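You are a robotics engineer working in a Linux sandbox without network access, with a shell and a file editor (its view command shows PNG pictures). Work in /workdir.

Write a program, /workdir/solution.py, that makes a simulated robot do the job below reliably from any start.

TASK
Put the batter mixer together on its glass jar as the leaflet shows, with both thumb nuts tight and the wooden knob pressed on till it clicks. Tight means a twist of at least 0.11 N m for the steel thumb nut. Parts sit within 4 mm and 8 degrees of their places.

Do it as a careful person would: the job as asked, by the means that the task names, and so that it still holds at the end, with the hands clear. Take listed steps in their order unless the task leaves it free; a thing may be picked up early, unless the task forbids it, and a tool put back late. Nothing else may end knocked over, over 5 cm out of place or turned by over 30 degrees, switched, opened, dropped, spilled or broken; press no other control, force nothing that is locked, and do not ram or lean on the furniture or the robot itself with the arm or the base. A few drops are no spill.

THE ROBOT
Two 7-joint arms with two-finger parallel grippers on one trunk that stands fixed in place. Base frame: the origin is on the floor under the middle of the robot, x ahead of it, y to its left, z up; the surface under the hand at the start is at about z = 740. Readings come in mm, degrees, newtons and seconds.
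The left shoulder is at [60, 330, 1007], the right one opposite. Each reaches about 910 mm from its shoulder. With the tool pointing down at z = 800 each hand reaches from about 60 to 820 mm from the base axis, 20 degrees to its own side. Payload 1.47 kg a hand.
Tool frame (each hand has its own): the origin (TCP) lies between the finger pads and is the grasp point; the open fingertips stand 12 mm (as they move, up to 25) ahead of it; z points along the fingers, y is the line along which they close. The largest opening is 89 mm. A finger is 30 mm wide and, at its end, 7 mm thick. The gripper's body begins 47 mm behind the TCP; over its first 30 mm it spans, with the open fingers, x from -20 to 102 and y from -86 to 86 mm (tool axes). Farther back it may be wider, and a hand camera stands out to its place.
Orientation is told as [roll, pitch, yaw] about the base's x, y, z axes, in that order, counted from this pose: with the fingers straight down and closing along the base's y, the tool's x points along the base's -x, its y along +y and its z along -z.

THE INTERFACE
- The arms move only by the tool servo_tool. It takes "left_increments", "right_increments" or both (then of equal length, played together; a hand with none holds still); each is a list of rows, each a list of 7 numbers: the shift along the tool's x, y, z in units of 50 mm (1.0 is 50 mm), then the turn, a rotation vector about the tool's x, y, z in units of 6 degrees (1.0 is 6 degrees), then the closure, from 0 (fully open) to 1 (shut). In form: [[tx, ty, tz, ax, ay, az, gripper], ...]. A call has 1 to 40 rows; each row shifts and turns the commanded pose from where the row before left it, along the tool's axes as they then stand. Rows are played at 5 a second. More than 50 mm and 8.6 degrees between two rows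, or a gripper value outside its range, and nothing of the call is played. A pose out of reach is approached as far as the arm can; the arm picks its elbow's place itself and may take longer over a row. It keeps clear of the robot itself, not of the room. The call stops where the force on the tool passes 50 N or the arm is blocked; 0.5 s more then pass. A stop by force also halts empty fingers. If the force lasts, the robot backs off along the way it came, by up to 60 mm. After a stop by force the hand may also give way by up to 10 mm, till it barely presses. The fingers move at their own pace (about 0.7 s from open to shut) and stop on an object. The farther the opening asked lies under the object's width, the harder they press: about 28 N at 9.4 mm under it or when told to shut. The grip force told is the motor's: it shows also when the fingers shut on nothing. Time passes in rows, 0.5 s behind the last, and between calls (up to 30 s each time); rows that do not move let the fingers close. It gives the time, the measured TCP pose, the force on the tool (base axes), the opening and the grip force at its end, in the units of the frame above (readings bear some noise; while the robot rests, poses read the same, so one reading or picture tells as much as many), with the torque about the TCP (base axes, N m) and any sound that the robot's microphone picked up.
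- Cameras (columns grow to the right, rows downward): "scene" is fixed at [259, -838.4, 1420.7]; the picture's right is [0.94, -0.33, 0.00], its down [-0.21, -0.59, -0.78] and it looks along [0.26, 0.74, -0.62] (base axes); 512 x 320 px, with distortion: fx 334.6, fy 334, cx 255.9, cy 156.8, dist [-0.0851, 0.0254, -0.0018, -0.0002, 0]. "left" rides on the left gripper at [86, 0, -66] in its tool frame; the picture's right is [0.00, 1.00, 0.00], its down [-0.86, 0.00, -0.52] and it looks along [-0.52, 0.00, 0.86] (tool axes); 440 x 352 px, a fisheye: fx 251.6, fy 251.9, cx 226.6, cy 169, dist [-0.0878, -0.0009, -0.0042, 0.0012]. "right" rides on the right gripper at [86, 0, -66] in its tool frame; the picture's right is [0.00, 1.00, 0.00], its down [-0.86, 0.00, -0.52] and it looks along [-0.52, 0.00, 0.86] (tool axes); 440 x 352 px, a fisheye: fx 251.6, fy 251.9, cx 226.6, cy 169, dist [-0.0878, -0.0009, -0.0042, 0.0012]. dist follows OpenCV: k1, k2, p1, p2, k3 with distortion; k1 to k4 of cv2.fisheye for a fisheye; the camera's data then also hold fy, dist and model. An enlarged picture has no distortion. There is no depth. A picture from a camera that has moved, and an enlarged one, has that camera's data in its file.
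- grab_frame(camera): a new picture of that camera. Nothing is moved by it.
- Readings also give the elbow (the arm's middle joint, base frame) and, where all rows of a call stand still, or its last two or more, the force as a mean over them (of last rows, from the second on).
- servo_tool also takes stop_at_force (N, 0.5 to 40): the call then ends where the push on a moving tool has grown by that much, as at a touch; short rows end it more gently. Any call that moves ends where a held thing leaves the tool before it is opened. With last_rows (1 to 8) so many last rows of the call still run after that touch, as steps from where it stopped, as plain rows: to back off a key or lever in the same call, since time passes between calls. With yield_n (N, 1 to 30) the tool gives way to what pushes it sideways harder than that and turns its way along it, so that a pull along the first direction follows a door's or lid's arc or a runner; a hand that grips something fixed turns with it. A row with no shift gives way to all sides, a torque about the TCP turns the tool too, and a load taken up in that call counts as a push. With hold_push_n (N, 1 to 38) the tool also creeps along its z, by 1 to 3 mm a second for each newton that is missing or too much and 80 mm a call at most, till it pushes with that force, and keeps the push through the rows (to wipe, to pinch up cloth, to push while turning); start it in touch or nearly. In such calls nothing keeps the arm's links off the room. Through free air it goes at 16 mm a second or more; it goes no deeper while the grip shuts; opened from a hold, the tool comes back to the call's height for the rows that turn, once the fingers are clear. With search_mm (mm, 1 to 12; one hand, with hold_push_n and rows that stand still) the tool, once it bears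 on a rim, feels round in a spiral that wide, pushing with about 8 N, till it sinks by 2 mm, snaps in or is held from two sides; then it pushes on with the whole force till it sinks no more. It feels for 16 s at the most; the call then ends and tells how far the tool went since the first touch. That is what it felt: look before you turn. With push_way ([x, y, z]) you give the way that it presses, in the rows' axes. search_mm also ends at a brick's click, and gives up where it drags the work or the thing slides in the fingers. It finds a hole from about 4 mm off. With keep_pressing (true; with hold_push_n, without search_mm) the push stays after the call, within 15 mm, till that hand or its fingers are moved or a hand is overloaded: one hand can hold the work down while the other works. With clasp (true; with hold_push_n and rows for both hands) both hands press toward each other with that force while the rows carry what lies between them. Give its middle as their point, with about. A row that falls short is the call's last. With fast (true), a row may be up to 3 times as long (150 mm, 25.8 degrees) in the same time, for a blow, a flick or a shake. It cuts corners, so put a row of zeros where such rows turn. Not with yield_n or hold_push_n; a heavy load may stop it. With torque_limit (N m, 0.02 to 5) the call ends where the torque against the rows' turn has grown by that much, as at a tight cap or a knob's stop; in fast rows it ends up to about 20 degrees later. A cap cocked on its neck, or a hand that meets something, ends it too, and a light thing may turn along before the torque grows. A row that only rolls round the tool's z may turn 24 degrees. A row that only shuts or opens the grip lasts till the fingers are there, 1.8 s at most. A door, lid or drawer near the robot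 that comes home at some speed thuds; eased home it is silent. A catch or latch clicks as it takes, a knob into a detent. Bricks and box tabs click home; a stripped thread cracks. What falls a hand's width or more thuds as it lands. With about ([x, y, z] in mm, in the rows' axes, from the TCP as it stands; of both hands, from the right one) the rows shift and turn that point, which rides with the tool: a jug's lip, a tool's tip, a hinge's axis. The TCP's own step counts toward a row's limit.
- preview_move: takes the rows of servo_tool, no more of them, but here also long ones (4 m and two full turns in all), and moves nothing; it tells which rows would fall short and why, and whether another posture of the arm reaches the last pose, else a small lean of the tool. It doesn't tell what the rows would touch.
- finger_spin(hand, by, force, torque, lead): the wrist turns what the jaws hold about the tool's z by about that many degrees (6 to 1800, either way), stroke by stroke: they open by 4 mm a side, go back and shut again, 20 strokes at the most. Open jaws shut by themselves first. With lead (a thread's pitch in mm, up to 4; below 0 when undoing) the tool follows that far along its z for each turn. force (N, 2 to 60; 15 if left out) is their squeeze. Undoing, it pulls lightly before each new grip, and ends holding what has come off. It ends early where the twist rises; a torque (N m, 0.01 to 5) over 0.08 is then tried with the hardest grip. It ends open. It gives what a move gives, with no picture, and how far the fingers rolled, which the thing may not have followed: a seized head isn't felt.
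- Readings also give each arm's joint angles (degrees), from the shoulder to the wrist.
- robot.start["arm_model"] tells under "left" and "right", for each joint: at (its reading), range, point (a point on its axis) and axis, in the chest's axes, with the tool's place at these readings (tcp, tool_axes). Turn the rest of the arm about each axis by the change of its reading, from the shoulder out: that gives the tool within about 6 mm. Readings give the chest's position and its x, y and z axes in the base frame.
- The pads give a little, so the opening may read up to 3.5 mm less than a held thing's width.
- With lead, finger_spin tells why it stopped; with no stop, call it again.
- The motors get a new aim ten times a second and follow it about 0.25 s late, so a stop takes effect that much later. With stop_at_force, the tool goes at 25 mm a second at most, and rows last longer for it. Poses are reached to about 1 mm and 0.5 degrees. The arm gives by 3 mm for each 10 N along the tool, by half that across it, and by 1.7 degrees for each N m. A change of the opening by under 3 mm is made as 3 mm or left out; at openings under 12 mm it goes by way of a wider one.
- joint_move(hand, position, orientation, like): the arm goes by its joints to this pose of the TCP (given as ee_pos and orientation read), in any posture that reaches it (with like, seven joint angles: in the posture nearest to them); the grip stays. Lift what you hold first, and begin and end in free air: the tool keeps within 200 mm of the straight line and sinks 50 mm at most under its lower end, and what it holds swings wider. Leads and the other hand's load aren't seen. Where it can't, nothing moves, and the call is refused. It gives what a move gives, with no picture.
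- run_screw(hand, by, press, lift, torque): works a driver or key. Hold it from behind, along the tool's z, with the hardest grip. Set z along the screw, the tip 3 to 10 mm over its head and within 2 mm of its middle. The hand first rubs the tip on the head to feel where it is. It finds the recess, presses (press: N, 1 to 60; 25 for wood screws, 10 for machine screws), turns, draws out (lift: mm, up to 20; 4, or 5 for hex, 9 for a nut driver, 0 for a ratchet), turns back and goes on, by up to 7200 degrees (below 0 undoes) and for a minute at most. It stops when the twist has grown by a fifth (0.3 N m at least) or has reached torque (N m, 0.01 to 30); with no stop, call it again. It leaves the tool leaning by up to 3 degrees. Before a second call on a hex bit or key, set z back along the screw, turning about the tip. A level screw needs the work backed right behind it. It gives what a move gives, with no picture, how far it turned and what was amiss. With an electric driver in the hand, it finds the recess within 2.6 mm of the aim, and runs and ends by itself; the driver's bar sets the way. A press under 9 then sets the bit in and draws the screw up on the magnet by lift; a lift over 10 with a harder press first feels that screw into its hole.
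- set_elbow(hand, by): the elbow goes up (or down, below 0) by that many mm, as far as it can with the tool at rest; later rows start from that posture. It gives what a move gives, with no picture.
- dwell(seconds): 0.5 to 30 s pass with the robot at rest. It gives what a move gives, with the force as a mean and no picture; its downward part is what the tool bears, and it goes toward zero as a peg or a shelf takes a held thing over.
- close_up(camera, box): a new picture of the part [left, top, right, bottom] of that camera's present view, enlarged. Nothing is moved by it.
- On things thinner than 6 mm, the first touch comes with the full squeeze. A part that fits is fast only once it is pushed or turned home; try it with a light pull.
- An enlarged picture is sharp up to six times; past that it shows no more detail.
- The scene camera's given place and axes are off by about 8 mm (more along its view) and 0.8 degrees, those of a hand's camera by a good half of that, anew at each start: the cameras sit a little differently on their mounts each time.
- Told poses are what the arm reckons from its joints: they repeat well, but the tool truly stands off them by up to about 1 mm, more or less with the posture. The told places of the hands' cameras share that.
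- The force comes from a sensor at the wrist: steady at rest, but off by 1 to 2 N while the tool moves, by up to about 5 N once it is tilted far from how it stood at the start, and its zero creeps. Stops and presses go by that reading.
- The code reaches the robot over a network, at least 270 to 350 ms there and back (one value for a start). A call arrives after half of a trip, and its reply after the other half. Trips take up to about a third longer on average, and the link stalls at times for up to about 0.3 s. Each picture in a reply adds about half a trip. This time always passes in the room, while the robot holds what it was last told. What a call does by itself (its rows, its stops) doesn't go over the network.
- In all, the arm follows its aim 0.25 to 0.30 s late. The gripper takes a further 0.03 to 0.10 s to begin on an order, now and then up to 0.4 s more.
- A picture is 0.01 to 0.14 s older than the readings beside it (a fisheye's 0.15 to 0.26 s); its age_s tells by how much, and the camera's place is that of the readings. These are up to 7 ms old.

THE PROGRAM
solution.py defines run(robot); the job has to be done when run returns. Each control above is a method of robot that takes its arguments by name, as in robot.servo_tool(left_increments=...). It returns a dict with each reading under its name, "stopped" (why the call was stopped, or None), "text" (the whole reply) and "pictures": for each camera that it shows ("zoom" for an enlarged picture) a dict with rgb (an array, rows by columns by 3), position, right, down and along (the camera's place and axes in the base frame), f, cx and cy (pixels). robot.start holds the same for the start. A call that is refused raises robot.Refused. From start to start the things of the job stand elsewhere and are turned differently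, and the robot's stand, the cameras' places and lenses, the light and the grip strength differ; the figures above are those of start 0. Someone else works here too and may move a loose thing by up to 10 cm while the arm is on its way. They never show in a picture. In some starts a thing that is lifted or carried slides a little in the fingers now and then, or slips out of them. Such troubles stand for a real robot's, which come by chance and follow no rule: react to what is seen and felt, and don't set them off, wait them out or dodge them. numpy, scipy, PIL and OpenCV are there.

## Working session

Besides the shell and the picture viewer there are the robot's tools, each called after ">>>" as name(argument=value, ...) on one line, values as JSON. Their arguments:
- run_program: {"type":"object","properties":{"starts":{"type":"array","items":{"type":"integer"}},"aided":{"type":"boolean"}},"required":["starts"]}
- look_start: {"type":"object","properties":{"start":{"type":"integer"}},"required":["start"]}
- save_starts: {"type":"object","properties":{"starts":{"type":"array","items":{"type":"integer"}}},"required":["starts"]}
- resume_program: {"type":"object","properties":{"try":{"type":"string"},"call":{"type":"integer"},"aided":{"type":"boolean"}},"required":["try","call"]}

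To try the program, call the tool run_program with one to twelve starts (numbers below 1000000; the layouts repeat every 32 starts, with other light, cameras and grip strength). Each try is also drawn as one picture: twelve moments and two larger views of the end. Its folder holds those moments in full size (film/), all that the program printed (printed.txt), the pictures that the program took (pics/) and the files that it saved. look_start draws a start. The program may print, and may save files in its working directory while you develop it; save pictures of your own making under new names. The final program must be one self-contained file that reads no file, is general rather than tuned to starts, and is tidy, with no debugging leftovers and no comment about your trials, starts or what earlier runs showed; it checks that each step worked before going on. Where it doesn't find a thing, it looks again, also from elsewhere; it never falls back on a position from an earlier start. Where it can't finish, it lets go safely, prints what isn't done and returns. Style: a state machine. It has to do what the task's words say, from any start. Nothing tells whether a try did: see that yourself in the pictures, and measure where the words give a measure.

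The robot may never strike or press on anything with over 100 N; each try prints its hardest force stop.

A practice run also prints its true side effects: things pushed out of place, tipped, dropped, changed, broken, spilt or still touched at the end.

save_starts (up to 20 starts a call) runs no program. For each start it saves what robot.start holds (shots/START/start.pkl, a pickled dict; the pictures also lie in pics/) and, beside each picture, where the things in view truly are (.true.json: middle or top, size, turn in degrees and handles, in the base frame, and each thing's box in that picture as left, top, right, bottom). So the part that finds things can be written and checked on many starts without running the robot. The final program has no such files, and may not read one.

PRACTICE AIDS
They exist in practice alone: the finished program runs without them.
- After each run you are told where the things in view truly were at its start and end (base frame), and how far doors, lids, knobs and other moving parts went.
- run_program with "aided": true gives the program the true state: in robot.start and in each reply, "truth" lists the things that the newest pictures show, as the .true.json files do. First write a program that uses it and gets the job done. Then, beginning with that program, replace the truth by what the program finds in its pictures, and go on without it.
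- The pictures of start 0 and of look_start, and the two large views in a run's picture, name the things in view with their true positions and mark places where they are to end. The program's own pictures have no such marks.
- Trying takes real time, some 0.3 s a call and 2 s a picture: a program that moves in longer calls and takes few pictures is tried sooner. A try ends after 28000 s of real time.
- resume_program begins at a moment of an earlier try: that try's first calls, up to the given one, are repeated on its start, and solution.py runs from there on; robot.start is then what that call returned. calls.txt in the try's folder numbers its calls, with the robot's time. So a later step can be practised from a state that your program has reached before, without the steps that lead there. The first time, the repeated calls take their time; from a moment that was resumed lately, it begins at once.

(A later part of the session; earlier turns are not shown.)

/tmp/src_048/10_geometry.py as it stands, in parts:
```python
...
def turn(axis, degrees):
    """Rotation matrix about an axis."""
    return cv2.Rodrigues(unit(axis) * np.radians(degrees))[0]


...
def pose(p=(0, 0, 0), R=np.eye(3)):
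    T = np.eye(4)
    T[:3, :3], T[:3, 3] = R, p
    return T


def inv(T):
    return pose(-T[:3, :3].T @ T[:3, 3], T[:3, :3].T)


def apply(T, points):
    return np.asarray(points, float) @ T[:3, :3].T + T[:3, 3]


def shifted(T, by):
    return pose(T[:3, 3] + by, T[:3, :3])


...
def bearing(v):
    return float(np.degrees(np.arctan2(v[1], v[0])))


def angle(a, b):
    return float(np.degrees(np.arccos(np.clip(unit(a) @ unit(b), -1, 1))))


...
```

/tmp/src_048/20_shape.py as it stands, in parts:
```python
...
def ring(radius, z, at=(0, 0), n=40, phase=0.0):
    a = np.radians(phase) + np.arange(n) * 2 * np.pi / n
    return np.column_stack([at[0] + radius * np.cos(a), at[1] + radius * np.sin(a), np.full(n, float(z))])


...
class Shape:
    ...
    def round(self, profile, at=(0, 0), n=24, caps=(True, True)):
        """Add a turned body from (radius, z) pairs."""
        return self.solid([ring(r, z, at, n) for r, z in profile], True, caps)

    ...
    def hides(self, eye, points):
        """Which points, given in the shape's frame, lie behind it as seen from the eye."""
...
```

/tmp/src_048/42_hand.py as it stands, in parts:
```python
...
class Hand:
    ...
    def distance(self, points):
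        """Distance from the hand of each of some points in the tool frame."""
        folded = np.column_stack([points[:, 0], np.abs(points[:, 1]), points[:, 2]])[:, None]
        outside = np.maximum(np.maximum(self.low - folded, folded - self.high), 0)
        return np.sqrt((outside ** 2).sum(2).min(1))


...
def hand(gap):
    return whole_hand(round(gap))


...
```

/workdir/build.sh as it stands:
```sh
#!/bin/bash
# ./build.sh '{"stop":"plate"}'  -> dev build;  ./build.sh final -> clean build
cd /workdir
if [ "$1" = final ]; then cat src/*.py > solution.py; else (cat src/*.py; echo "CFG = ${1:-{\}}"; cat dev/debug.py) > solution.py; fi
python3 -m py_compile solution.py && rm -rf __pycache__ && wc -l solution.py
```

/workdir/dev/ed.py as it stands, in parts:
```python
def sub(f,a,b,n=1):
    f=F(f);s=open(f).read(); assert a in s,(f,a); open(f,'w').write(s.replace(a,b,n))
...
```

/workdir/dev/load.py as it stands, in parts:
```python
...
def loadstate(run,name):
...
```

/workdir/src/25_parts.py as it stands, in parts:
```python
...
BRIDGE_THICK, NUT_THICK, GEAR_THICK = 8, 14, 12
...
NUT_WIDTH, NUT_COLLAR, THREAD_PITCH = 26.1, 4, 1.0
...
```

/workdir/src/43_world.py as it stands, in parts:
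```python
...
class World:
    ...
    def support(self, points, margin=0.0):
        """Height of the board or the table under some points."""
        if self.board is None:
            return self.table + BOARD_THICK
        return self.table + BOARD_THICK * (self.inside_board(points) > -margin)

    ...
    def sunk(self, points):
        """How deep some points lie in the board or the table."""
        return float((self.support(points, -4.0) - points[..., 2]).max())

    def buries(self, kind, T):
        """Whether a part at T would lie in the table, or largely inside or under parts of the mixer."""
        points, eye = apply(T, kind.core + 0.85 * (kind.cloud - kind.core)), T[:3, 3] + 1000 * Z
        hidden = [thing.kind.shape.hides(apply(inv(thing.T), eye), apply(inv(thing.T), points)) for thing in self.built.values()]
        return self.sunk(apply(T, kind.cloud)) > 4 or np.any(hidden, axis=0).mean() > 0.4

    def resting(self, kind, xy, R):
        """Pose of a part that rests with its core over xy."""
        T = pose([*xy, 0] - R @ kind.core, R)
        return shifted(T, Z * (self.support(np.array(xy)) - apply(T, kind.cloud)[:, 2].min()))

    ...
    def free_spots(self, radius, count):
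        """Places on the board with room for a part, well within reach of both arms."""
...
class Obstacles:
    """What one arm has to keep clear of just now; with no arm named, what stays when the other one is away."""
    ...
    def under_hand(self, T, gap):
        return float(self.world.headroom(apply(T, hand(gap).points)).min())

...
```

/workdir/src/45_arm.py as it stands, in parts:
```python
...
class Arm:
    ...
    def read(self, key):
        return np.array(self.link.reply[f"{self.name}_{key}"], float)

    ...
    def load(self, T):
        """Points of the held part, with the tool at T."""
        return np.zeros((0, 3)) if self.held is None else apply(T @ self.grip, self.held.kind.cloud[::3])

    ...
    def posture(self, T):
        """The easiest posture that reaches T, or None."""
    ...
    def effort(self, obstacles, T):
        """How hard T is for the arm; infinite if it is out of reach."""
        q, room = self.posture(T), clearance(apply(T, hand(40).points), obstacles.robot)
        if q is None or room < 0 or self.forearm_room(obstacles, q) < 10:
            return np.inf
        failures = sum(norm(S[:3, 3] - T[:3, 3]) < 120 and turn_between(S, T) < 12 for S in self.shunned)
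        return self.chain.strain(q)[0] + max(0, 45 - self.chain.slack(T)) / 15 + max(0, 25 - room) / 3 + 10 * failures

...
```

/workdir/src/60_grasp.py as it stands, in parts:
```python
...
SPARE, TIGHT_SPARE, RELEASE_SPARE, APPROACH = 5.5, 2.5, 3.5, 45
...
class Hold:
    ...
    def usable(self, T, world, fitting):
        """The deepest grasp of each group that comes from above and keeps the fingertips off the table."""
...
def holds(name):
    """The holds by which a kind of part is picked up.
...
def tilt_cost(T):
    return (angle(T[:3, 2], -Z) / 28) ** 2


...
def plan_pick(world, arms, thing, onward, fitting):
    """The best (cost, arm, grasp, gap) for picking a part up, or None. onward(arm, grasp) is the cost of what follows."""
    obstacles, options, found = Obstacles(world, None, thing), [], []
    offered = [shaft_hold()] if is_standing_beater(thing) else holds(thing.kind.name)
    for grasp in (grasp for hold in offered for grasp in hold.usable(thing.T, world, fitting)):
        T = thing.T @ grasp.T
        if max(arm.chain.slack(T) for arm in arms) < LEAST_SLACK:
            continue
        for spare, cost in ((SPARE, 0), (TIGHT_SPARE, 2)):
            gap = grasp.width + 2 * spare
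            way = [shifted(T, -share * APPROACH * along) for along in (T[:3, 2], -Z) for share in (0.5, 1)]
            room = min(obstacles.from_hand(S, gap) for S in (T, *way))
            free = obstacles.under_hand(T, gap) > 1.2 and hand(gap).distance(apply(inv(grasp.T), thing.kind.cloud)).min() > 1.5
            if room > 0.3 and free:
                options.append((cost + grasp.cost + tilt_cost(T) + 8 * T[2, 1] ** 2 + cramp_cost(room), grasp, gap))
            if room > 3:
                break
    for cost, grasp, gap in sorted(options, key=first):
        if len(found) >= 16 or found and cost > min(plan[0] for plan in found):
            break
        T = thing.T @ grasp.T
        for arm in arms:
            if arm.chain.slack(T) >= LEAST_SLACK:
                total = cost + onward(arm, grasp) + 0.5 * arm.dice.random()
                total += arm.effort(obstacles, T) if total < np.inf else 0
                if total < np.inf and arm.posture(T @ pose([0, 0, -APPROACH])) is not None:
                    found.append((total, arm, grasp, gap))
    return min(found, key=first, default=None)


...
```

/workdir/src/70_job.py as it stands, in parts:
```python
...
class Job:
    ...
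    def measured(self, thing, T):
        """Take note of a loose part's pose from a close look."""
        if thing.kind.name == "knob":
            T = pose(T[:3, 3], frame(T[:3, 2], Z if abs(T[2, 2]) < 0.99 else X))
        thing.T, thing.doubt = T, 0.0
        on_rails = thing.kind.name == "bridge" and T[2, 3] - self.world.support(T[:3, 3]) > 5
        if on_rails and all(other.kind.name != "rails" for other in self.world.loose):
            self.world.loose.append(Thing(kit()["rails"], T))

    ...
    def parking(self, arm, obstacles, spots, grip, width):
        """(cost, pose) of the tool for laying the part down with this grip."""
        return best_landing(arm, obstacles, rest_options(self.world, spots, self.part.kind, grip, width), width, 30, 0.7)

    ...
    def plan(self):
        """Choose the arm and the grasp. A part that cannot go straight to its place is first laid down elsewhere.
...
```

```bash
cd /workdir && ./build.sh final && grep -n "thumb nut" runs/049_start7/log.txt | grep -v "finger_spin" | cut -c1-220 | head -150
```

```text
2472 solution.py
4:  stock plate 381,213; red gear 473,-282; bridge 523,-127; crank 356,90; brass gear 661,156; brass gear 328,-170; beater 544,328; beater 713,399; thumb nut 396,-326; thumb nut 395,-251; knob 391,-74; stand 610,320; sta
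37:  stock rails 520,-130; plate 377,217; red gear 471,-285; bridge 521,-130; crank 352,93; brass gear 658,160; brass gear 327,-171; beater 540,331; beater 709,403; thumb nut 394,-328; thumb nut 394,-253; knob 388,-72; s
156:  stock rails 520,-130; red gear 469,-284; bridge 521,-131; crank 351,93; brass gear 327,-172; brass gear 285,376; thumb nut 394,-255; thumb nut 394,-332; knob 388,-71; stand 605,324; stand 606,238; jar 514,69; beate
191:  stock rails 520,-130; red gear 470,-285; bridge 520,-129; crank 351,93; brass gear 609,320; thumb nut 393,-327; thumb nut 391,-251; knob 387,-71; stand 606,240; stand 605,325; jar 514,69; beater 498,96; beater 498,
244:== #552 t=1208 real=1499 thumb nut 1: choose
245:== #552 t=1208 real=1499 thumb nut 1: find
246:  fit97 identify r thumb nut a=0.71 core [ 395.99 -327.75  760.35] tilt 0.2 yaw 35.3
247:== #556 t=1219 real=1510 thumb nut 1: plan
249:== #556 t=1219 real=1516 thumb nut 1: gauge
252:== #560 t=1235 real=1530 thumb nut 1: plan
254:== #560 t=1235 real=1533 thumb nut 1: pick
256:  fit99 take r thumb nut a=0.70 core [ 395.82 -328.25  760.51] tilt 0.4 yaw 35.4 d [-0.17 -0.5   0.15] r [0.19 0.13 0.15]
258:  fit100 held r thumb nut a=0.60 core [ 396.14 -327.47  805.74] d [-0.03  0.06  0.24] r [0.   0.06 0.04]
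259:== #572 t=1261 real=1560 thumb nut 1: fit
264:   DROP thumb nut 1 from +21 seat [523.62 120.28 896.64] jar [514.3   70.31] [([395.0, -254.0, 759.0], 0), ([533.0, 90.0, 896.0], 180)]
265:!!  ['fit'] the thumb nut slipped out of the fingers
266:== #580 t=1284 real=1591 thumb nut 1: survey
268:  stock rails 520,-130; crank 351,94; thumb nut 392,-254; thumb nut 286,94; knob 386,-72; stand 605,325; stand 605,240; jar 514,70; beater 499,96; beater 498,44; plate 514,70; brass gear 499,96; brass gear 498,44; re
269:== #612 t=1335 real=1671 thumb nut 1: retrieve
271:  fit102 identify r thumb nut a=0.66 core [533.28  89.63 892.97] tilt 0.3 yaw -97.5
272:  fit103 identify r thumb nut a=0.45 core [526.71  88.2  870.73] tilt 22.1 yaw -8.0
273:  fit104 scrutinise r thumb nut a=0.42 core [528.64  86.95 867.11] tilt 9.9 yaw -4.5
274:  fit105 scrutinise r thumb nut a=0.41 core [523.06 120.78 881.52] tilt 3.4 yaw -89.1
275:== #658 t=1378 real=1828 thumb nut 1: plan
277:== #658 t=1378 real=1835 thumb nut 1: gauge
281:== #663 t=1432 real=1867 thumb nut 1: plan
283:== #663 t=1432 real=1873 thumb nut 1: pick
284:  fit107 take l thumb nut a=0.66 core [533.73  89.8  893.9 ] tilt 0.3 yaw -97.1 d [0.45 0.17 0.93] r [-0.51 -0.23  0.41]
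286:  fit108 held l thumb nut a=0.50 core [533.21  89.92 937.74] d [0.37 0.09 0.15] r [ 0.02 -0.03  0.38]
287:== #673 t=1457 real=1910 thumb nut 1: fit
289:  fit110 held l thumb nut a=0.54 core [522.59 120.36 920.85] d [-0.03  0.   -0.03] r [ 0.03 -0.21  0.05]
291:== #682 t=1477 real=1942 thumb nut 1: check
294:  fit112 locate l thumb nut a=0.66 core [523.17 120.16 894.12] tilt 0.1 yaw -179.6 d [ 0.76 -0.25 -7.19] r [-0.11  0.07  0.16]
295:== #689 t=1485 real=1952 thumb nut 1: tighten
296:== #689 t=1485 real=1952 thumb nut 2: choose
297:== #689 t=1485 real=1952 thumb nut 2: find
299:  fit113 identify r thumb nut a=0.70 core [ 394.79 -253.98  760.48] tilt 0.3 yaw 136.1
300:== #696 t=1504 real=1970 thumb nut 2: plan
302:== #696 t=1504 real=1974 thumb nut 2: gauge
305:== #701 t=1524 real=1990 thumb nut 2: plan
307:== #701 t=1524 real=1992 thumb nut 2: pick
308:  fit115 take l thumb nut a=0.68 core [ 394.95 -254.25  761.16] tilt 0.1 yaw 136.2 d [ 0.16 -0.27  0.68] r [ 0.39 -0.16  0.07]
310:  fit116 held l thumb nut a=0.56 core [ 394.62 -253.83  806.31] d [-0.18  0.01  0.06] r [ 0.01 -0.08 -0.  ]
311:== #711 t=1548 real=2020 thumb nut 2: fit
316:   DROP thumb nut 2 from +45 seat [524.18  19.93 897.69] jar [514.65  70.1 ] [([628.0, 51.0, 766.0], 90), ([523.0, 121.0, 896.0], 180)]
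317:!!  ['fit'] the thumb nut slipped out of the fingers
318:== #716 t=1564 real=2044 thumb nut 2: survey
321:  stock rails 520,-130; crank 351,93; thumb nut 615,39; knob 388,-71; stand 605,325; stand 606,239; jar 515,70; beater 499,96; beater 499,44; plate 515,70; brass gear 499,96; brass gear 498,44; red gear 524,70; bridg
322:== #749 t=1617 real=2105 thumb nut 2: retrieve
324:  fit118 scrutinise l thumb nut a=0.60 core [531.63  74.23 874.11] tilt 70.3 yaw -157.4
325:  fit119 scrutinise l thumb nut a=0.36 core [499.75  96.   868.84] tilt 16.3 yaw 36.2
326:  fit120 scrutinise l thumb nut a=0.61 core [523.45 120.39 893.45] tilt 0.1 yaw -179.8
327:  fit121 identify l thumb nut a=0.63 core [523.48 120.34 893.43] tilt 0.1 yaw 0.3
328:== #796 t=1662 real=2232 thumb nut 2: choose
329:== #796 t=1662 real=2232 thumb nut 2: find
330:  fit122 identify l thumb nut a=0.53 core [627.6   51.29 766.4 ] tilt 90.5 yaw 50.0
331:== #802 t=1712 real=2259 thumb nut 2: plan
334:== #802 t=1712 real=2260 thumb nut 2: pick
335:  fit123 take l thumb nut a=0.48 core [628.01  51.03 766.63] tilt 90.4 yaw 50.5 d [ 0.42 -0.27  0.23] r [ 0.07  0.05 -0.06]
337:  fit124 held l thumb nut a=0.50 core [628.01  50.77 811.81] d [0.14 0.02 0.09] r [ 0.03 -0.2  -0.04]
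338:== #812 t=1732 real=2278 thumb nut 2: park
342:== #818 t=1754 real=2302 thumb nut 2: choose
343:== #818 t=1754 real=2302 thumb nut 2: find
345:  fit125 identify r thumb nut a=0.55 core [ 385.09 -170.06  765.08] tilt 90.2 yaw 88.8
346:== #823 t=1772 real=2317 thumb nut 2: plan
349:== #823 t=1772 real=2319 thumb nut 2: pick
351:  fit126 take l thumb nut a=0.81 core [ 385.31 -170.25  765.76] tilt 90.1 yaw 89.3 d [ 0.22 -0.19  0.67] r [0.11 0.1  0.07]
353:  fit127 held l thumb nut a=0.67 core [ 385.36 -170.44  811.07] d [ 0.01  0.03 -0.13] r [ 0.02  0.18 -0.05]
354:== #836 t=1804 real=2345 thumb nut 2: park
356:== #842 t=1824 real=2369 thumb nut 2: choose
357:== #842 t=1824 real=2369 thumb nut 2: find
358:  fit128 identify r thumb nut a=0.53 core [ 386.22 -170.07  765.26] tilt 90.4 yaw 88.1
359:== #847 t=1841 real=2388 thumb nut 2: plan
362:== #847 t=1841 real=2389 thumb nut 2: pick
364:  fit129 take l thumb nut a=0.81 core [ 386.22 -169.93  765.93] tilt 90.0 yaw 89.9 d [-0.01  0.14  0.67] r [0.06 0.4  0.31]
366:  fit130 held l thumb nut a=0.65 core [ 386.15 -171.28  811.3 ] d [ 0.07 -0.01 -0.16] r [-0.05  0.25  0.23]
367:== #860 t=1872 real=2416 thumb nut 2: park
369:!!  ['park'] the thumb nut had to be laid down once more
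370:== #866 t=1891 real=2441 thumb nut 2: choose
371:== #866 t=1891 real=2441 thumb nut 2: find
373:  fit131 identify r thumb nut a=0.57 core [ 386.22 -169.35  765.26] tilt 90.1 yaw -89.7
374:== #871 t=1908 real=2456 thumb nut 2: plan
377:== #871 t=1908 real=2457 thumb nut 2: pick
379:  fit132 take l thumb nut a=0.81 core [ 386.39 -169.03  765.89] tilt 90.0 yaw -89.7 d [0.17 0.32 0.63] r [-0.01  0.07  0.12]
381:  fit133 held l thumb nut a=0.66 core [ 386.58 -168.85  810.47] d [ 0.07  0.02 -0.09] r [0.01 0.19 0.09]
382:== #884 t=1940 real=2501 thumb nut 2: park
384:!!  ['park'] the thumb nut had to be laid down once more
385:== #890 t=1960 real=2543 thumb nut 2: choose
386:== #890 t=1960 real=2543 thumb nut 2: find
388:  fit134 identify r thumb nut a=0.55 core [ 386.07 -170.25  765.32] tilt 90.4 yaw 87.8
389:== #895 t=1977 real=2568 thumb nut 2: plan
392:== #895 t=1977 real=2569 thumb nut 2: pick
396:  fit135 take l thumb nut a=0.82 core [ 386.03 -170.24  765.88] tilt 90.1 yaw 89.5 d [-0.04  0.01  0.55] r [-0.03  0.36  0.37]
398:  fit136 held l thumb nut a=0.67 core [ 386.31 -170.41  811.31] d [-0.07  0.02 -0.16] r [ 0.03  0.09 -0.05]
399:== #909 t=2010 real=2616 thumb nut 2: park
401:!!  ['park'] the thumb nut had to be laid down once more
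402:== #915 t=2029 real=2653 thumb nut 2: choose
403:== #915 t=2029 real=2653 thumb nut 2: find
409:  fit137 identify r thumb nut a=0.56 core [ 386.16 -170.46  765.07] tilt 90.1 yaw -89.5
410:== #925 t=2059 real=2693 thumb nut 2: plan
413:== #925 t=2059 real=2694 thumb nut 2: pick
416:  fit138 take l thumb nut a=0.81 core [ 386.29 -170.23  765.78] tilt 90.0 yaw -89.8 d [0.13 0.23 0.71] r [-0.04  0.17  0.23]
418:  fit139 held l thumb nut a=0.67 core [ 386.04 -169.36  811.89] d [-0.18  0.05 -0.33] r [ 0.03  0.23 -0.04]
419:== #938 t=2089 real=2736 thumb nut 2: park
423:!!  ['park'] the thumb nut had to be laid down once more
424:== #944 t=2108 real=2776 thumb nut 2: choose
425:== #944 t=2108 real=2776 thumb nut 2: find
430:  fit140 identify r thumb nut a=0.61 core [ 385.5  -171.67  765.28] tilt 90.2 yaw -89.4
431:== #952 t=2133 real=2811 thumb nut 2: plan
434:== #952 t=2133 real=2813 thumb nut 2: pick
437:  fit141 take l thumb nut a=0.82 core [ 385.62 -171.79  765.96] tilt 90.0 yaw -89.8 d [ 0.12 -0.12  0.69] r [-0.03  0.16  0.17]
439:  fit142 held l thumb nut a=0.67 core [ 385.07 -172.37  811.28] d [ 0.14  0.01 -0.12] r [-0.    0.49 -0.02]
440:== #965 t=2164 real=2857 thumb nut 2: park
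442:!!  ['park'] the thumb nut had to be laid down once more
443:== #971 t=2183 real=2895 thumb nut 2: choose
444:== #971 t=2183 real=2895 thumb nut 2: find
446:  fit143 identify r thumb nut a=0.56 core [ 384.79 -170.75  765.2 ] tilt 90.3 yaw -89.7
447:== #979 t=2201 real=2918 thumb nut 2: plan
450:== #979 t=2201 real=2919 thumb nut 2: pick
453:  fit144 take l thumb nut a=0.83 core [ 384.7  -170.73  765.57] tilt 90.1 yaw -90.0 d [-0.09  0.02  0.36] r [ 0.1   0.19 -0.1 ]
455:  fit145 held l thumb nut a=0.67 core [ 383.88 -171.01  810.97] d [-0.34  0.   -0.42] r [ 0.02  0.46 -0.15]
456:== #990 t=2231 real=2962 thumb nut 2: park
458:!!  ['park'] the thumb nut had to be laid down once more
459:== #996 t=2250 real=2999 thumb nut 2: choose
460:== #996 t=2250 real=2999 thumb nut 2: find
463:  fit146 identify r thumb nut a=0.57 core [ 386.46 -170.86  765.07] tilt 90.2 yaw -89.2
464:== #1004 t=2273 real=3030 thumb nut 2: plan
467:== #1004 t=2273 real=3031 thumb nut 2: pick
472:== #1009 t=2293 real=3057 thumb nut 2: choose
473:== #1009 t=2293 real=3057 thumb nut 2: find
478:  fit147 identify r thumb nut a=0.57 core [ 386.38 -170.8   765.03] tilt 90.2 yaw -89.3
479:== #1019 t=2322 real=3098 thumb nut 2: plan
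482:== #1019 t=2322 real=3099 thumb nut 2: pick
484:  fit148 take l thumb nut a=0.44 core [ 386.58 -171.04  765.58] tilt 90.4 yaw -88.3 d [ 0.21 -0.24  0.56] r [-0.03 -0.21  0.19]
486:  fit149 held l thumb nut a=0.44 core [ 387.07 -170.44  810.86] d [0.35 0.03 0.03] r [-0.01  0.34  0.06]
487:== #1029 t=2351 real=3138 thumb nut 2: park
491:!!  ['park'] the thumb nut had to be laid down once more
492:== #1035 t=2370 real=3173 thumb nut 2: choose
493:== #1035 t=2370 real=3173 thumb nut 2: find
496:  fit150 identify r thumb nut a=0.55 core [ 384.55 -170.23  765.23] tilt 89.8 yaw -89.2
497:== #1040 t=2387 real=3194 thumb nut 2: plan
500:== #1040 t=2387 real=3197 thumb nut 2: pick
503:  fit151 take l thumb nut a=0.67 core [ 384.86 -170.32  765.68] tilt 89.7 yaw -89.0 d [ 0.31 -0.09  0.45] r [-0.04 -0.07 -0.04]
505:  fit152 held l thumb nut a=0.65 core [ 385.42 -170.02  811.39] d [ 0.02  0.06 -0.26] r [ 0.01 -0.4  -0.24]
506:== #1052 t=2420 real=3242 thumb nut 2: park
510:!!  ['park'] the thumb nut had to be laid down once more
511:== #1058 t=2444 real=3317 thumb nut 2: choose
512:== #1058 t=2444 real=3317 thumb nut 2: find
518:  fit153 identify r thumb nut a=0.26 core [ 397.07 -170.81  761.08] tilt 20.3 yaw 134.3
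519:  fit154 scrutinise r thumb nut a=0.62 core [ 397.95 -171.3   756.25] tilt 0.4 yaw -46.3
```

```bash
cd /workdir && sed -n '329,600p' runs/049_start7/log.txt | grep -E "plan |!!|identify|scrutinise|DROP" | cut -c1-200 | head -70; grep -l "identify . thumb nut.*tilt 9[0-9]\.\|identify . thumb nut.*tilt 8[0-9]\." runs/*/log.txt; cat dev/load.py
```

```text
  fit122 identify l thumb nut a=0.53 core [627.6   51.29 766.4 ] tilt 90.5 yaw 50.0
  plan none 0.2s
  plan left cost 19.0 gcost 3.6 tilt 6 side -37 pitch 90 g [-14.32  -3.84  -3.  ] room 4.6 open 11 1.3s
  fit125 identify r thumb nut a=0.55 core [ 385.09 -170.06  765.08] tilt 90.2 yaw 88.8
  plan none 0.1s
  plan left cost 15.6 gcost 1.2 tilt 0 side 179 pitch 90 g [-13.35  -3.58  15.  ] room 27.8 open 11 2.6s
  fit128 identify r thumb nut a=0.53 core [ 386.22 -170.07  765.26] tilt 90.4 yaw 88.1
  plan none 0.1s
  plan left cost 15.5 gcost 1.2 tilt 0 side 180 pitch 90 g [-13.35  -3.58  15.  ] room 28.1 open 11 1.1s
!!  ['park'] the thumb nut had to be laid down once more
  fit131 identify r thumb nut a=0.57 core [ 386.22 -169.35  765.26] tilt 90.1 yaw -89.7
  plan none 0.1s
  plan left cost 15.3 gcost 1.2 tilt 0 side -180 pitch 90 g [-9.78  9.78 15.  ] room 27.8 open 11 1.0s
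!!  ['park'] the thumb nut had to be laid down once more
  fit134 identify r thumb nut a=0.55 core [ 386.07 -170.25  765.32] tilt 90.4 yaw 87.8
  plan none 0.1s
  plan left cost 15.4 gcost 1.2 tilt 0 side 179 pitch 90 g [-13.35  -3.58  15.  ] room 28.3 open 11 1.1s
!!  ['park'] the thumb nut had to be laid down once more
  fit137 identify r thumb nut a=0.56 core [ 386.16 -170.46  765.07] tilt 90.1 yaw -89.5
  plan none 0.1s
  plan left cost 15.5 gcost 1.2 tilt 0 side -180 pitch 90 g [-13.35   3.58  15.  ] room 28.2 open 11 0.9s
!!  ['park'] the thumb nut had to be laid down once more
  fit140 identify r thumb nut a=0.61 core [ 385.5  -171.67  765.28] tilt 90.2 yaw -89.4
  plan none 0.1s
  plan left cost 15.4 gcost 1.2 tilt 0 side 180 pitch 90 g [-13.35   3.58  15.  ] room 29.1 open 11 1.1s
!!  ['park'] the thumb nut had to be laid down once more
  fit143 identify r thumb nut a=0.56 core [ 384.79 -170.75  765.2 ] tilt 90.3 yaw -89.7
  plan none 0.1s
  plan left cost 15.6 gcost 1.2 tilt 0 side -180 pitch 90 g [-9.78  9.78 15.  ] room 28.4 open 11 1.0s
!!  ['park'] the thumb nut had to be laid down once more
  fit146 identify r thumb nut a=0.57 core [ 386.46 -170.86  765.07] tilt 90.2 yaw -89.2
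  plan none 0.1s
  plan left cost 15.6 gcost 1.2 tilt 0 side -180 pitch 90 g [-13.35   3.58  15.  ] room 28.5 open 11 0.9s
!!  ['pick', 'go', 'go', '<genexpr>', 'route'] no free way for the left arm
  fit147 identify r thumb nut a=0.57 core [ 386.38 -170.8   765.03] tilt 90.2 yaw -89.3
  plan none 0.1s
  plan left cost 16.0 gcost 0.8 tilt 0 side 0 pitch 90 g [-13.35   3.58   9.  ] room 28.4 open 11 1.1s
!!  ['park'] the thumb nut had to be laid down once more
  fit150 identify r thumb nut a=0.55 core [ 384.55 -170.23  765.23] tilt 89.8 yaw -89.2
  plan none 0.1s
  plan left cost 12.4 gcost 1.2 tilt 15 side -0 pitch 75 g [-15.7   -4.21  13.35] room 29.7 open 11 2.0s
!!  ['park'] the thumb nut had to be laid down once more
  fit153 identify r thumb nut a=0.26 core [ 397.07 -170.81  761.08] tilt 20.3 yaw 134.3
  fit154 scrutinise r thumb nut a=0.62 core [ 397.95 -171.3   756.25] tilt 0.4 yaw -46.3
  plan left cost 3.7 gcost 3.2 tilt 0 side -91 pitch 0 g [ 0.    0.   30.82] room 30.0 open 11 3.3s
  plan left cost 3.8 gcost 3.2 tilt 0 side -31 pitch 0 g [ 0.    0.   30.82] room 30.0 open 11 1.9s
  fit162 identify l crank a=0.75 core [352.79  93.33 762.03] tilt 0.2 yaw -122.6
  plan right cost 3.3 gcost 2.9 tilt 0 side 57 pitch 0 g [-2. -0. 27.] room 30.0 open 11 1.0s
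  plan right cost 3.0 gcost 2.5 tilt 0 side 57 pitch 0 g [-8.  0. 27.] room 29.8 open 11 0.2s
  fit173 identify r knob a=0.63 core [387.82 -71.4  764.25] tilt 79.8 yaw -13.3
  fit174 identify r stand a=0.15 core [392.52 -74.84 765.93] tilt 4.7 yaw 4.9
  plan right cost 6.5 gcost 1.6 tilt 35 side 144 pitch 45 g [16.17  0.   33.69] room 30.0 open 11 11.0s
  plan right cost 6.2 gcost 1.6 tilt 35 side 144 pitch 45 g [16.17  0.   33.69] room 30.0 open 11 2.1s
runs/034_start16/log.txt
runs/035_start9/log.txt
runs/041_start61/log.txt
runs/044_start80/log.txt
runs/049_start7/log.txt
import glob,pickle,time,json,os,sys
for _f in sorted(glob.glob('/workdir/src/*.py')): exec(compile(open(_f).read(),_f,'exec'),globals())
np.set_printoptions(precision=2,suppress=True,linewidth=170)
def truth(s):
    seen={}
    for c in ['scene','left','right']:
        for t in json.load(open(f'/workdir/shots/{s%32}/pics/000_{c}.true.json'))['things']:
            seen[(t['name'],tuple(t['centre']))]=t
    return list(seen.values())
def sheet(name,ims,n=4):
    ims=list(ims)
    while len(ims)%n: ims.append(ims[0]*0)
    cv2.imwrite(name,np.vstack([np.hstack(ims[i:i+n]) for i in range(0,len(ims),n)])[:,:,::-1])
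def mkview(name,pic,told,cam,scr):
    p=dict(pic);p['rgb']=cv2.imdecode(p['rgb'],1);p.update(position=told[:3,3],right=told[:3,0],down=told[:3,1],along=told[:3,2])
    return View(p,name,told,inv(told)@cam,[(kit()[n].shape if n in kit() else finger_shape(),at) for n,at in scr])
def rundir(run):
    return f'/workdir/runs/{run}' if os.path.isdir(f'/workdir/runs/{run}') else sorted(glob.glob(f'/workdir/runs/{run}*'))[-1]
def loadfit(run,n):
    run=rundir(run)
    f,who,V,kind,x,a,k,score,T=pickle.load(open(f'{run}/fit/{n:03d}.pkl','rb'))
    return [mkview(*v) for v in V],kit()[kind],(Prior(*x) if isinstance(x,tuple) else x),a,score,T
def dots(v,shape,T,z=2,col=(255,0,0),im=None):
    im=cv2.resize(v.rgb,None,fx=z,fy=z,interpolation=cv2.INTER_CUBIC) if im is None else im
    for u in v.visible(shape,T)[1]: cv2.circle(im,tuple(np.round((u+.5)*z-.5).astype(int)),1,col,-1)
    return im
def loadstate(run,name):
    run=rundir(run)
    job=Job.__new__(Job);link=Link.__new__(Link)
    class U(pickle.Unpickler):
        def persistent_load(self,i):
            return {'kind':lambda:kit()[i[1]],'step':lambda:[s for s in STEPS if s.label==i[1]][0],'link':lambda:link,'job':lambda:job,'cls':lambda:globals()[i[1]]}[i[0]]()
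    n,d,reply,_=U(open(f'{run}/state/{name}.pkl','rb')).load()
    job.__dict__.update(d);link.reply=reply
    job.world.__dict__.setdefault('bumps',[]);job.__dict__.setdefault('site',None);job.__dict__.setdefault('gauged',None);job.__dict__.setdefault('parked',0);job.__dict__.setdefault('astray',False)
    for a in job.arms:
        a.__dict__.setdefault('zeros',np.zeros(7));a.__dict__.setdefault('shunned',[]);a.__dict__.setdefault('stuck',False);a.chain.__dict__.setdefault('column',balls(a.chain.shoulder - 270 * Z, a.chain.shoulder, 110, 5))
    return job
```

```bash
cd /workdir && grep -h "identify . thumb nut" runs/04[0-8]*/log.txt | awk '{for(i=1;i<=NF;i++) if($i=="tilt") print $(i-1), $(i+1)}' | tr -d ']' | awk '$2<10{print $1}' | sort -n | tr '\n' ' '
```

```text
0.2 0.3 0.4 0.7 58.5 759.53 759.63 759.76 759.88 759.96 759.96 760.05 760.05 760.11 760.12 760.14 760.15 760.18 760.19 760.21 760.23 760.24 760.24 760.24 760.27 760.34 760.36 760.44 760.47 760.51 760.57 760.58 760.59 760.63 760.66 760.67 760.67 760.69 760.71 760.74 760.85 760.87 760.89 760.92 760.97 760.99 761.04 761.16 761.35 761.38 
```

```bash
cd /workdir && for r in 034_start16 035_start9 041_start61 044_start80; do echo $r; grep -A22 "identify . thumb nut.*tilt \(9\|8\)[0-9]\." runs/$r/log.txt | grep -E "plan |!!|identify|scrutinise|park" | cut -c1-170 | head -14; done; ls runs/049_start7/state | sort -n | sed -n '60,130p' | tr '\n' ' '
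```

```text
034_start16
  fit99 identify r thumb nut a=0.66 core [ 361.31 -277.26  754.34] tilt 90.2 yaw -82.9
  plan none 0.0s
  plan left cost 10.5 gcost 2.2 tilt 18 side -176 pitch 75 g [-13.81  13.81  20.44] room 30.0 open 11 5.0s
== #579 t=1492 real=2551 thumb nut 2: park
  fit102 identify l thumb nut a=0.79 core [439.84  85.24 760.35] tilt 0.3 yaw 135.9
  plan right cost 3.8 gcost 1.3 tilt 0 side 91 pitch 0 g [ 0.    0.   26.82] room 12.9 open 11 3.9s
035_start9
  fit97 identify r thumb nut a=0.11 core [ 235.75 -319.34  779.64] tilt 81.1 yaw -144.9
!!  ['find', 'refute'] the thumb nut is not where it seemed to be
  fit98 identify r thumb nut a=0.70 core [ 268.17 -377.9   760.35] tilt 0.5 yaw 7.2
  plan right cost 6.3 gcost 1.3 tilt 0 side -8 pitch 0 g [ 0.    0.   26.82] room 30.0 open 11 8.2s
041_start61
  fit99 identify r thumb nut a=0.14 core [ 273.86 -116.33  737.12] tilt 96.3 yaw -24.9
  fit100 identify r thumb nut a=0.15 core [ 277.45 -109.3   750.14] tilt 87.4 yaw 70.8
  fit101 scrutinise r thumb nut a=0.15 core [ 275.42 -106.1   743.9 ] tilt 64.8 yaw 57.6
!!  ['find', 'refute'] the thumb nut is not where it seemed to be
  fit102 identify r thumb nut a=0.68 core [ 411.82 -420.94  761.35] tilt 0.4 yaw -141.5
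  plan right cost 3.7 gcost 1.3 tilt 0 side -6 pitch 0 g [ 0.    0.   26.82] room 30.0 open 11 3.3s
044_start80
  fit111 identify r thumb nut a=0.65 core [ 360.99 -277.34  753.53] tilt 90.1 yaw -82.3
  plan none 0.1s
  plan left cost 10.7 gcost 2.3 tilt 18 side -176 pitch 75 g [-19.8   5.3  20.7] room 30.0 open 11 3.8s
== #546 t=1566 real=2410 thumb nut 2: park
  fit114 identify r thumb nut a=0.76 core [433.93 -56.63 760.2 ] tilt 0.7 yaw 74.6
  plan left cost 3.8 gcost 1.3 tilt 1 side -30 pitch 0 g [ 0.    0.   26.82] room 20.2 open 11 7.7s
518_plan.pkl 522_pick.pkl 522_plan.pkl 534_fit.pkl 545_check.pkl 552_choose.pkl 552_find.pkl 556_gauge.pkl 556_plan.pkl 560_pick.pkl 560_plan.pkl 572_fit.pkl 580_survey.pkl 612_retrieve.pkl 658_gauge.pkl 658_plan.pkl 663_pick.pkl 663_plan.pkl 673_fit.pkl 682_check.pkl 689_choose.pkl 689_find.pkl 689_tighten.pkl 696_gauge.pkl 696_plan.pkl 701_pick.pkl 701_plan.pkl 711_fit.pkl 716_survey.pkl 749_retrieve.pkl 796_choose.pkl 796_find.pkl 802_pick.pkl 802_plan.pkl 812_park.pkl 818_choose.pkl 818_find.pkl 823_pick.pkl 823_plan.pkl 836_park.pkl 842_choose.pkl 842_find.pkl 847_pick.pkl 847_plan.pkl 860_park.pkl 866_choose.pkl 866_find.pkl 871_pick.pkl 871_plan.pkl 884_park.pkl 890_choose.pkl 890_find.pkl 895_pick.pkl 895_plan.pkl 909_park.pkl 915_choose.pkl 915_find.pkl 916_blocked.pkl 925_pick.pkl 925_plan.pkl 938_park.pkl 944_choose.pkl 944_find.pkl 945_blocked.pkl 952_pick.pkl 952_plan.pkl 965_park.pkl 971_choose.pkl 971_find.pkl 979_pick.pkl 979_plan.pkl 
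```

```bash
cd /workdir && export OMP_NUM_THREADS=1 && cat > /tmp/t1.py <<'E'
exec(open('/workdir/dev/load.py').read())
job=loadstate('049_start7','823_plan')
part,world=job.part,job.world
print(part.T[:3,2],part.core)
obstacles=Obstacles(world,None,part); spots=world.free_spots(part.kind.radius,3); print(spots)
for grasp in holds('thumb nut')[0].usable(part.T,world,False):
    T=part.T@grasp.T
    if abs(T[2,1])>0.1: continue
    gap=grasp.width+11
    out=[]
    for arm in job.arms:
        out+=[round(job.parking(arm,obstacles,spots,inv(grasp.T),grasp.width)[0],1),round(arm.effort(obstacles,T),1), arm.posture(T @ pose([0, 0, -APPROACH])) is not None]
    print(f'pitch {angle(grasp.T[:3,2],-Z):.0f} side {bearing(T[:3,0]):.0f} g {grasp.T[:3,3]} cost {grasp.cost:.1f} tiltc {tilt_cost(T):.1f} under {obstacles.under_hand(T,gap):.1f} self {hand(gap).distance(apply(inv(grasp.T), part.kind.cloud)).min():.1f}',out)
E
python3 /tmp/t1.py
```

```text
[-1.    0.01 -0.  ] [ 385.09 -170.06  765.08]
[(np.float64(1.3873549296404426), array([395.42,  20.2 ])), (np.float64(1.8089989800885937), array([465.5 , -49.73])), (np.float64(2.609409507315205), array([385.23, 200.19]))]
pitch 135 side -1 g [-16.27  -4.36   9.12] cost 3.2 tiltc 2.6 under -15.8 self 5.5 [np.float64(24.0), inf, False, np.float64(24.7), np.float64(0.0), True]
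pitch 135 side -1 g [-16.27  -4.36   0.64] cost 1.7 tiltc 2.6 under -15.7 self 5.5 [np.float64(24.0), inf, False, np.float64(24.7), np.float64(0.0), True]
pitch 135 side -1 g [-16.27  -4.36  -7.85] cost 4.4 tiltc 2.6 under -15.7 self 5.5 [np.float64(24.0), inf, False, np.float64(24.0), np.float64(0.0), True]
pitch 120 side -1 g [-17.36  -4.65  12.48] cost 3.5 tiltc 1.1 under 1.9 self 5.5 [np.float64(15.8), np.float64(0.2), True, np.float64(17.0), np.float64(0.0), True]
pitch 120 side -1 g [-17.81  -4.77   5.28] cost 1.7 tiltc 1.1 under 2.4 self 5.5 [np.float64(15.8), np.float64(0.2), True, np.float64(17.1), np.float64(0.0), True]
pitch 120 side -1 g [-17.42  -4.67  -1.41] cost 1.7 tiltc 1.1 under 2.0 self 5.5 [np.float64(15.8), np.float64(0.4), True, np.float64(17.1), np.float64(0.0), True]
pitch 120 side -1 g [-17.03  -4.56  -8.11] cost 4.5 tiltc 1.1 under 1.6 self 5.5 [np.float64(15.8), np.float64(0.7), True, np.float64(16.0), np.float64(0.0), True]
pitch 105 side -1 g [-16.83  -4.51  16.75] cost 3.6 tiltc 0.3 under 2.5 self 5.5 [np.float64(15.0), np.float64(0.1), True, np.float64(15.0), np.float64(0.1), True]
pitch 105 side -1 g [-16.26  -4.36  10.7 ] cost 1.4 tiltc 0.3 under 1.9 self 5.5 [np.float64(15.0), np.float64(0.1), True, np.float64(15.0), np.float64(0.1), True]
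pitch 105 side -1 g [-16.63  -4.46   4.39] cost 1.3 tiltc 0.3 under 2.3 self 5.5 [np.float64(15.0), np.float64(0.1), True, np.float64(15.0), np.float64(0.1), True]
pitch 105 side -1 g [-16.06  -4.3   -1.67] cost 1.8 tiltc 0.3 under 1.8 self 5.5 [np.float64(15.0), np.float64(0.1), True, np.float64(15.0), np.float64(0.1), True]
pitch 105 side -1 g [-16.43  -4.4   -7.98] cost 4.3 tiltc 0.3 under 2.2 self 5.5 [np.float64(15.0), np.float64(0.1), True, np.float64(15.1), np.float64(0.1), True]
pitch 90 side -1 g [-13.35  -3.58  21.  ] cost 3.5 tiltc 0.0 under 1.9 self 5.5 [np.float64(14.6), np.float64(0.2), True, np.float64(14.6), np.float64(0.3), True]
pitch 90 side -1 g [-13.35  -3.58  15.  ] cost 1.2 tiltc 0.0 under 1.9 self 5.5 [np.float64(15.0), np.float64(0.2), True, np.float64(14.8), np.float64(0.3), True]
pitch 90 side -1 g [-13.35  -3.58   9.  ] cost 0.8 tiltc 0.0 under 1.9 self 5.5 [np.float64(14.9), np.float64(0.1), True, np.float64(14.8), np.float64(0.3), True]
pitch 90 side -1 g [-13.35  -3.58   3.  ] cost 1.2 tiltc 0.0 under 1.9 self 5.5 [np.float64(14.9), np.float64(0.1), True, np.float64(14.8), np.float64(0.2), True]
pitch 90 side -1 g [-13.35  -3.58  -3.  ] cost 3.5 tiltc 0.0 under 1.9 self 5.5 [np.float64(14.9), np.float64(0.1), True, np.float64(14.8), np.float64(0.2), True]
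pitch 75 side -0 g [-16.43  -4.4   25.98] cost 4.3 tiltc 0.3 under 2.0 self 5.5 [np.float64(7.8), np.float64(0.2), True, np.float64(8.0), np.float64(0.9), True]
pitch 75 side -0 g [-16.06  -4.3   19.67] cost 1.8 tiltc 0.3 under 1.7 self 5.5 [np.float64(10.6), np.float64(0.2), True, np.float64(10.8), np.float64(0.8), True]
pitch 75 side -0 g [-16.63  -4.46  13.61] cost 1.3 tiltc 0.3 under 2.3 self 5.5 [np.float64(14.3), np.float64(0.2), True, np.float64(14.4), np.float64(0.8), True]
pitch 75 side -0 g [-16.26  -4.36   7.3 ] cost 1.4 tiltc 0.3 under 1.9 self 5.5 [np.float64(15.0), np.float64(0.2), True, np.float64(15.0), np.float64(0.7), True]
pitch 75 side -0 g [-16.83  -4.51   1.25] cost 3.6 tiltc 0.3 under 2.5 self 5.5 [np.float64(15.0), np.float64(0.2), True, np.float64(15.0), np.float64(0.7), True]
pitch 60 side -0 g [-17.42  -4.67  19.41] cost 1.7 tiltc 1.2 under 2.0 self 5.5 [np.float64(6.4), np.float64(0.4), True, np.float64(6.5), np.float64(1.2), False]
pitch 60 side -0 g [-17.81  -4.77  12.72] cost 1.7 tiltc 1.2 under 2.4 self 5.5 [np.float64(9.2), np.float64(0.4), True, np.float64(9.3), np.float64(1.1), True]
pitch 60 side -0 g [-17.36  -4.65   5.52] cost 3.5 tiltc 1.2 under 1.9 self 5.5 [np.float64(15.3), np.float64(0.4), True, np.float64(15.3), np.float64(1.1), True]
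pitch 45 side -0 g [-16.27  -4.36  25.85] cost 4.4 tiltc 2.6 under 1.6 self 5.5 [np.float64(4.8), np.float64(0.6), True, np.float64(4.9), np.float64(2.1), False]
pitch 45 side -0 g [-16.27  -4.36  17.36] cost 1.7 tiltc 2.6 under 1.6 self 5.5 [np.float64(6.1), np.float64(0.6), True, np.float64(6.2), np.float64(2.0), False]
pitch 45 side -0 g [-16.27  -4.36   8.88] cost 3.2 tiltc 2.6 under 1.7 self 5.5 [np.float64(9.7), np.float64(0.6), True, np.float64(9.9), np.float64(1.6), False]
pitch 45 side 180 g [-16.27  -4.36   8.88] cost 3.2 tiltc 2.6 under -4.5 self 5.5 [np.float64(9.9), np.float64(0.4), True, np.float64(9.9), np.float64(1.2), False]
pitch 45 side 180 g [-16.27  -4.36  17.36] cost 1.7 tiltc 2.6 under -4.5 self 5.5 [np.float64(6.3), np.float64(0.4), True, np.float64(6.2), np.float64(1.3), False]
pitch 45 side 180 g [-16.27  -4.36  25.85] cost 4.4 tiltc 2.6 under -4.5 self 5.5 [np.float64(5.0), np.float64(0.4), True, np.float64(4.9), np.float64(1.3), False]
pitch 60 side 180 g [-17.36  -4.65   5.52] cost 3.5 tiltc 1.2 under 1.9 self 5.5 [np.float64(15.0), np.float64(0.3), True, np.float64(15.0), np.float64(0.9), True]
pitch 60 side 180 g [-17.81  -4.77  12.72] cost 1.7 tiltc 1.2 under 2.4 self 5.5 [np.float64(9.4), np.float64(0.3), True, np.float64(9.4), np.float64(0.9), True]
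pitch 60 side 180 g [-17.42  -4.67  19.41] cost 1.7 tiltc 1.2 under 2.0 self 5.5 [np.float64(6.6), np.float64(0.3), True, np.float64(6.6), np.float64(1.0), False]
pitch 75 side 180 g [-16.83  -4.51   1.25] cost 3.6 tiltc 0.3 under 2.5 self 5.5 [np.float64(14.1), np.float64(0.3), True, np.float64(14.0), np.float64(0.8), True]
pitch 75 side 180 g [-16.26  -4.36   7.3 ] cost 1.4 tiltc 0.3 under 1.9 self 5.5 [np.float64(14.1), np.float64(0.3), True, np.float64(14.0), np.float64(0.8), True]
pitch 75 side 180 g [-16.63  -4.46  13.61] cost 1.3 tiltc 0.3 under 2.3 self 5.5 [np.float64(10.4), np.float64(0.3), True, np.float64(10.4), np.float64(0.9), True]
pitch 75 side 180 g [-16.06  -4.3   19.67] cost 1.8 tiltc 0.3 under 1.7 self 5.5 [np.float64(7.9), np.float64(0.3), True, np.float64(7.9), np.float64(0.9), True]
pitch 75 side 180 g [-16.43  -4.4   25.98] cost 4.3 tiltc 0.3 under 2.0 self 5.5 [np.float64(7.4), np.float64(0.3), True, np.float64(7.5), np.float64(1.0), True]
pitch 90 side 179 g [-13.35  -3.58  -3.  ] cost 3.5 tiltc 0.0 under 1.9 self 5.5 [np.float64(15.7), np.float64(0.3), True, np.float64(14.9), np.float64(0.7), True]
pitch 90 side 179 g [-13.35  -3.58   3.  ] cost 1.2 tiltc 0.0 under 1.9 self 5.5 [np.float64(15.7), np.float64(0.3), True, np.float64(14.9), np.float64(0.8), True]
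pitch 90 side 179 g [-13.35  -3.58   9.  ] cost 0.8 tiltc 0.0 under 1.9 self 5.5 [np.float64(14.7), np.float64(0.3), True, np.float64(14.7), np.float64(0.8), True]
pitch 90 side 179 g [-13.35  -3.58  15.  ] cost 1.2 tiltc 0.0 under 1.9 self 5.5 [np.float64(13.7), np.float64(0.3), True, np.float64(13.7), np.float64(0.8), True]
pitch 90 side 179 g [-13.35  -3.58  21.  ] cost 3.5 tiltc 0.0 under 1.9 self 5.5 [np.float64(13.7), np.float64(0.3), True, np.float64(13.7), np.float64(0.8), True]
pitch 105 side 179 g [-16.43  -4.4   -7.98] cost 4.3 tiltc 0.3 under 2.2 self 5.5 [np.float64(15.9), np.float64(0.3), True, np.float64(15.2), np.float64(0.8), True]
pitch 105 side 179 g [-16.06  -4.3   -1.67] cost 1.8 tiltc 0.3 under 1.8 self 5.5 [np.float64(15.9), np.float64(0.3), True, np.float64(15.2), np.float64(0.8), True]
pitch 105 side 179 g [-16.63  -4.46   4.39] cost 1.3 tiltc 0.3 under 2.3 self 5.5 [np.float64(15.9), np.float64(0.3), True, np.float64(15.2), np.float64(0.8), True]
pitch 105 side 179 g [-16.26  -4.36  10.7 ] cost 1.4 tiltc 0.3 under 1.9 self 5.5 [np.float64(16.0), np.float64(0.3), True, np.float64(15.2), np.float64(0.9), True]
pitch 105 side 179 g [-16.83  -4.51  16.75] cost 3.6 tiltc 0.3 under 2.5 self 5.5 [np.float64(16.0), np.float64(0.3), True, np.float64(15.2), np.float64(0.9), True]
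pitch 120 side 179 g [-17.03  -4.56  -8.11] cost 4.5 tiltc 1.1 under 1.6 self 5.5 [np.float64(16.6), np.float64(0.9), True, np.float64(16.3), np.float64(0.7), True]
pitch 120 side 179 g [-17.42  -4.67  -1.41] cost 1.7 tiltc 1.1 under 2.0 self 5.5 [np.float64(16.6), np.float64(0.6), True, np.float64(17.3), np.float64(0.7), True]
pitch 120 side 179 g [-17.81  -4.77   5.28] cost 1.7 tiltc 1.1 under 2.4 self 5.5 [np.float64(16.6), np.float64(0.4), True, np.float64(17.3), np.float64(0.8), True]
pitch 120 side 179 g [-17.36  -4.65  12.48] cost 3.5 tiltc 1.1 under 1.9 self 5.5 [np.float64(16.6), np.float64(0.4), True, np.float64(17.2), np.float64(0.8), True]
pitch 135 side 179 g [-16.27  -4.36  -7.85] cost 4.4 tiltc 2.6 under 1.7 self 5.5 [np.float64(18.8), inf, False, np.float64(17.7), np.float64(0.7), True]
pitch 135 side 179 g [-16.27  -4.36   0.64] cost 1.7 tiltc 2.6 under 1.6 self 5.5 [np.float64(18.0), inf, False, np.float64(17.7), np.float64(0.7), True]
pitch 135 side 179 g [-16.27  -4.36   9.12] cost 3.2 tiltc 2.6 under 1.6 self 5.5 [np.float64(18.0), inf, False, np.float64(18.8), np.float64(0.7), True]
```

```bash
cd /workdir && export OMP_NUM_THREADS=1 && cat dev/ed.py && cat > /tmp/e1.py <<'E'
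exec(open('/workdir/dev/ed.py').read())
sub('grasp','''        if len(found) >= 16 or found and cost > min(plan[0] for plan in found):
            break
''','''        if found and cost + 6 * (len(found) >= 16) > min(map(first, found)):
            break
''')
sub('world','''    def buries(self, kind, T):
        """Whether a part at T would lie in the table, or largely inside or under parts of the mixer."""
        points, eye = apply(T, kind.core + 0.85 * (kind.cloud - kind.core)), T[:3, 3] + 1000 * Z
        hidden = [thing.kind.shape.hides(apply(inv(thing.T), eye), apply(inv(thing.T), points)) for thing in self.built.values()]
        return self.sunk(apply(T, kind.cloud)) > 4 or np.any(hidden, axis=0).mean() > 0.4
''','''    def covered(self, points):
        """The share of some points that lie in the table, or inside or under parts of the mixer."""
        eye = points.mean(0) + 1000 * Z
        hidden = [thing.kind.shape.hides(apply(inv(thing.T), eye), apply(inv(thing.T), points)) for thing in self.built.values()]
        return np.any([points[:, 2] < self.support(points, -4.0), *hidden], axis=0).mean()

    def righted(self, kind, T):
        """From above, a thumb nut looks alike either way up: one with no room for its collar lies upside down."""
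        if kind.name == "thumb nut" and self.covered(apply(T, ring(6, NUT_COLLAR / 2))) > 0.7:
            return T @ pose([0, 0, NUT_COLLAR + NUT_THICK], turn(X, 180))
        return T

    def buries(self, kind, T):
        """Whether a part at T would lie in the table, or largely inside or under parts of the mixer."""
        T = self.righted(kind, T)
        return self.sunk(apply(T, kind.cloud)) > 4 or self.covered(apply(T, kind.core + 0.85 * (kind.cloud - kind.core))) > 0.4
''')
sub('job','''        thing.T, thing.doubt = T, 0.0
''','''        thing.T, thing.doubt = self.world.righted(thing.kind, T), 0.0
''')
E
python3 /tmp/e1.py; cat > /tmp/t1.py <<'E'
exec(open('/workdir/dev/load.py').read())
job=loadstate('049_start7','823_plan')
part,world=job.part,job.world
def show():
    t=time.time(); job.gauged=None; st=job.plan(); T=part.T@job.grasp.T
    print(job.onward.__name__, job.arm.name, f'tilt {angle(T[:3,2],-Z):.0f} pitch {angle(job.grasp.T[:3,2],-Z):.0f}', job.grasp.T[:3,3], f'{time.time()-t:.1f}s')
    if job.onward==job.park:
        spots=world.free_spots(part.kind.radius,3)
        c,S=job.parking(job.arm,Obstacles(world,None,part),spots,inv(job.grasp.T),job.grasp.width)
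        P=S@inv(job.grasp.T); print('   park',c,P[:3,3],f'tilt {angle(P[:3,2],Z):.0f}',P[:3,2]); return P
show()
for xy in ((398,-171),(650,100),(330,200),(600,-350)):
    T=pose([*xy,748.2],turn(Z,20)); T=shifted(T,(world.support(np.array(xy))-752)*Z)
    job.measured(part,T); print(part.core, angle(part.T[:3,2],Z), world.buries(part.kind,T))
    P=show()
    if P is not None:
        part.T=world.resting(part.kind,P[:2,3],P[:3,:3]); show()
T=pose([398,-171,751.3]); job.measured(part,T); print(part.core, angle(part.T[:3,2],Z))
job=loadstate('049_start7','658_plan'); part,world=job.part,job.world
print(part.core); job.measured(part,part.T); print(part.core, angle(part.T[:3,2],Z), world.buries(part.kind,part.T)); show()
E
python3 /tmp/t1.py
```

```text
def sub(f,a,b,n=1):
    f=F(f);s=open(f).read(); assert a in s,(f,a); open(f,'w').write(s.replace(a,b,n))
def cut(f,a,b,new=''):
    f=F(f);s=open(f).read(); i=s.index(a); j=s.index(b,i) if b else len(s); open(f,'w').write(s[:i]+new+s[j:])
def F(f):
    import glob
    return f if '/' in f else glob.glob(f'/workdir/src/*{f}.py')[0]
park left tilt 30 pitch 60 [-17.42  -4.67  19.41] 13.9s
   park 6.353922039893684 [393.42  16.73 756.82] tilt 30 [0.25 0.43 0.87]
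[ 398.  -171.   758.2] 179.99988540334746 FalseTraceback (most recent call last):
  File "/tmp/t1.py", line 15, in <module>
    P=show()
  File "/tmp/t1.py", line 5, in show
    t=time.time(); job.gauged=None; st=job.plan(); T=part.T@job.grasp.T
                                       ~~~~~~~~^^
  File "/workdir/src/70_job.py", line 382, in plan
    raise Trouble(f"no grasp reaches the {part.kind.name}")
Trouble: no grasp reaches the thumb nut
```

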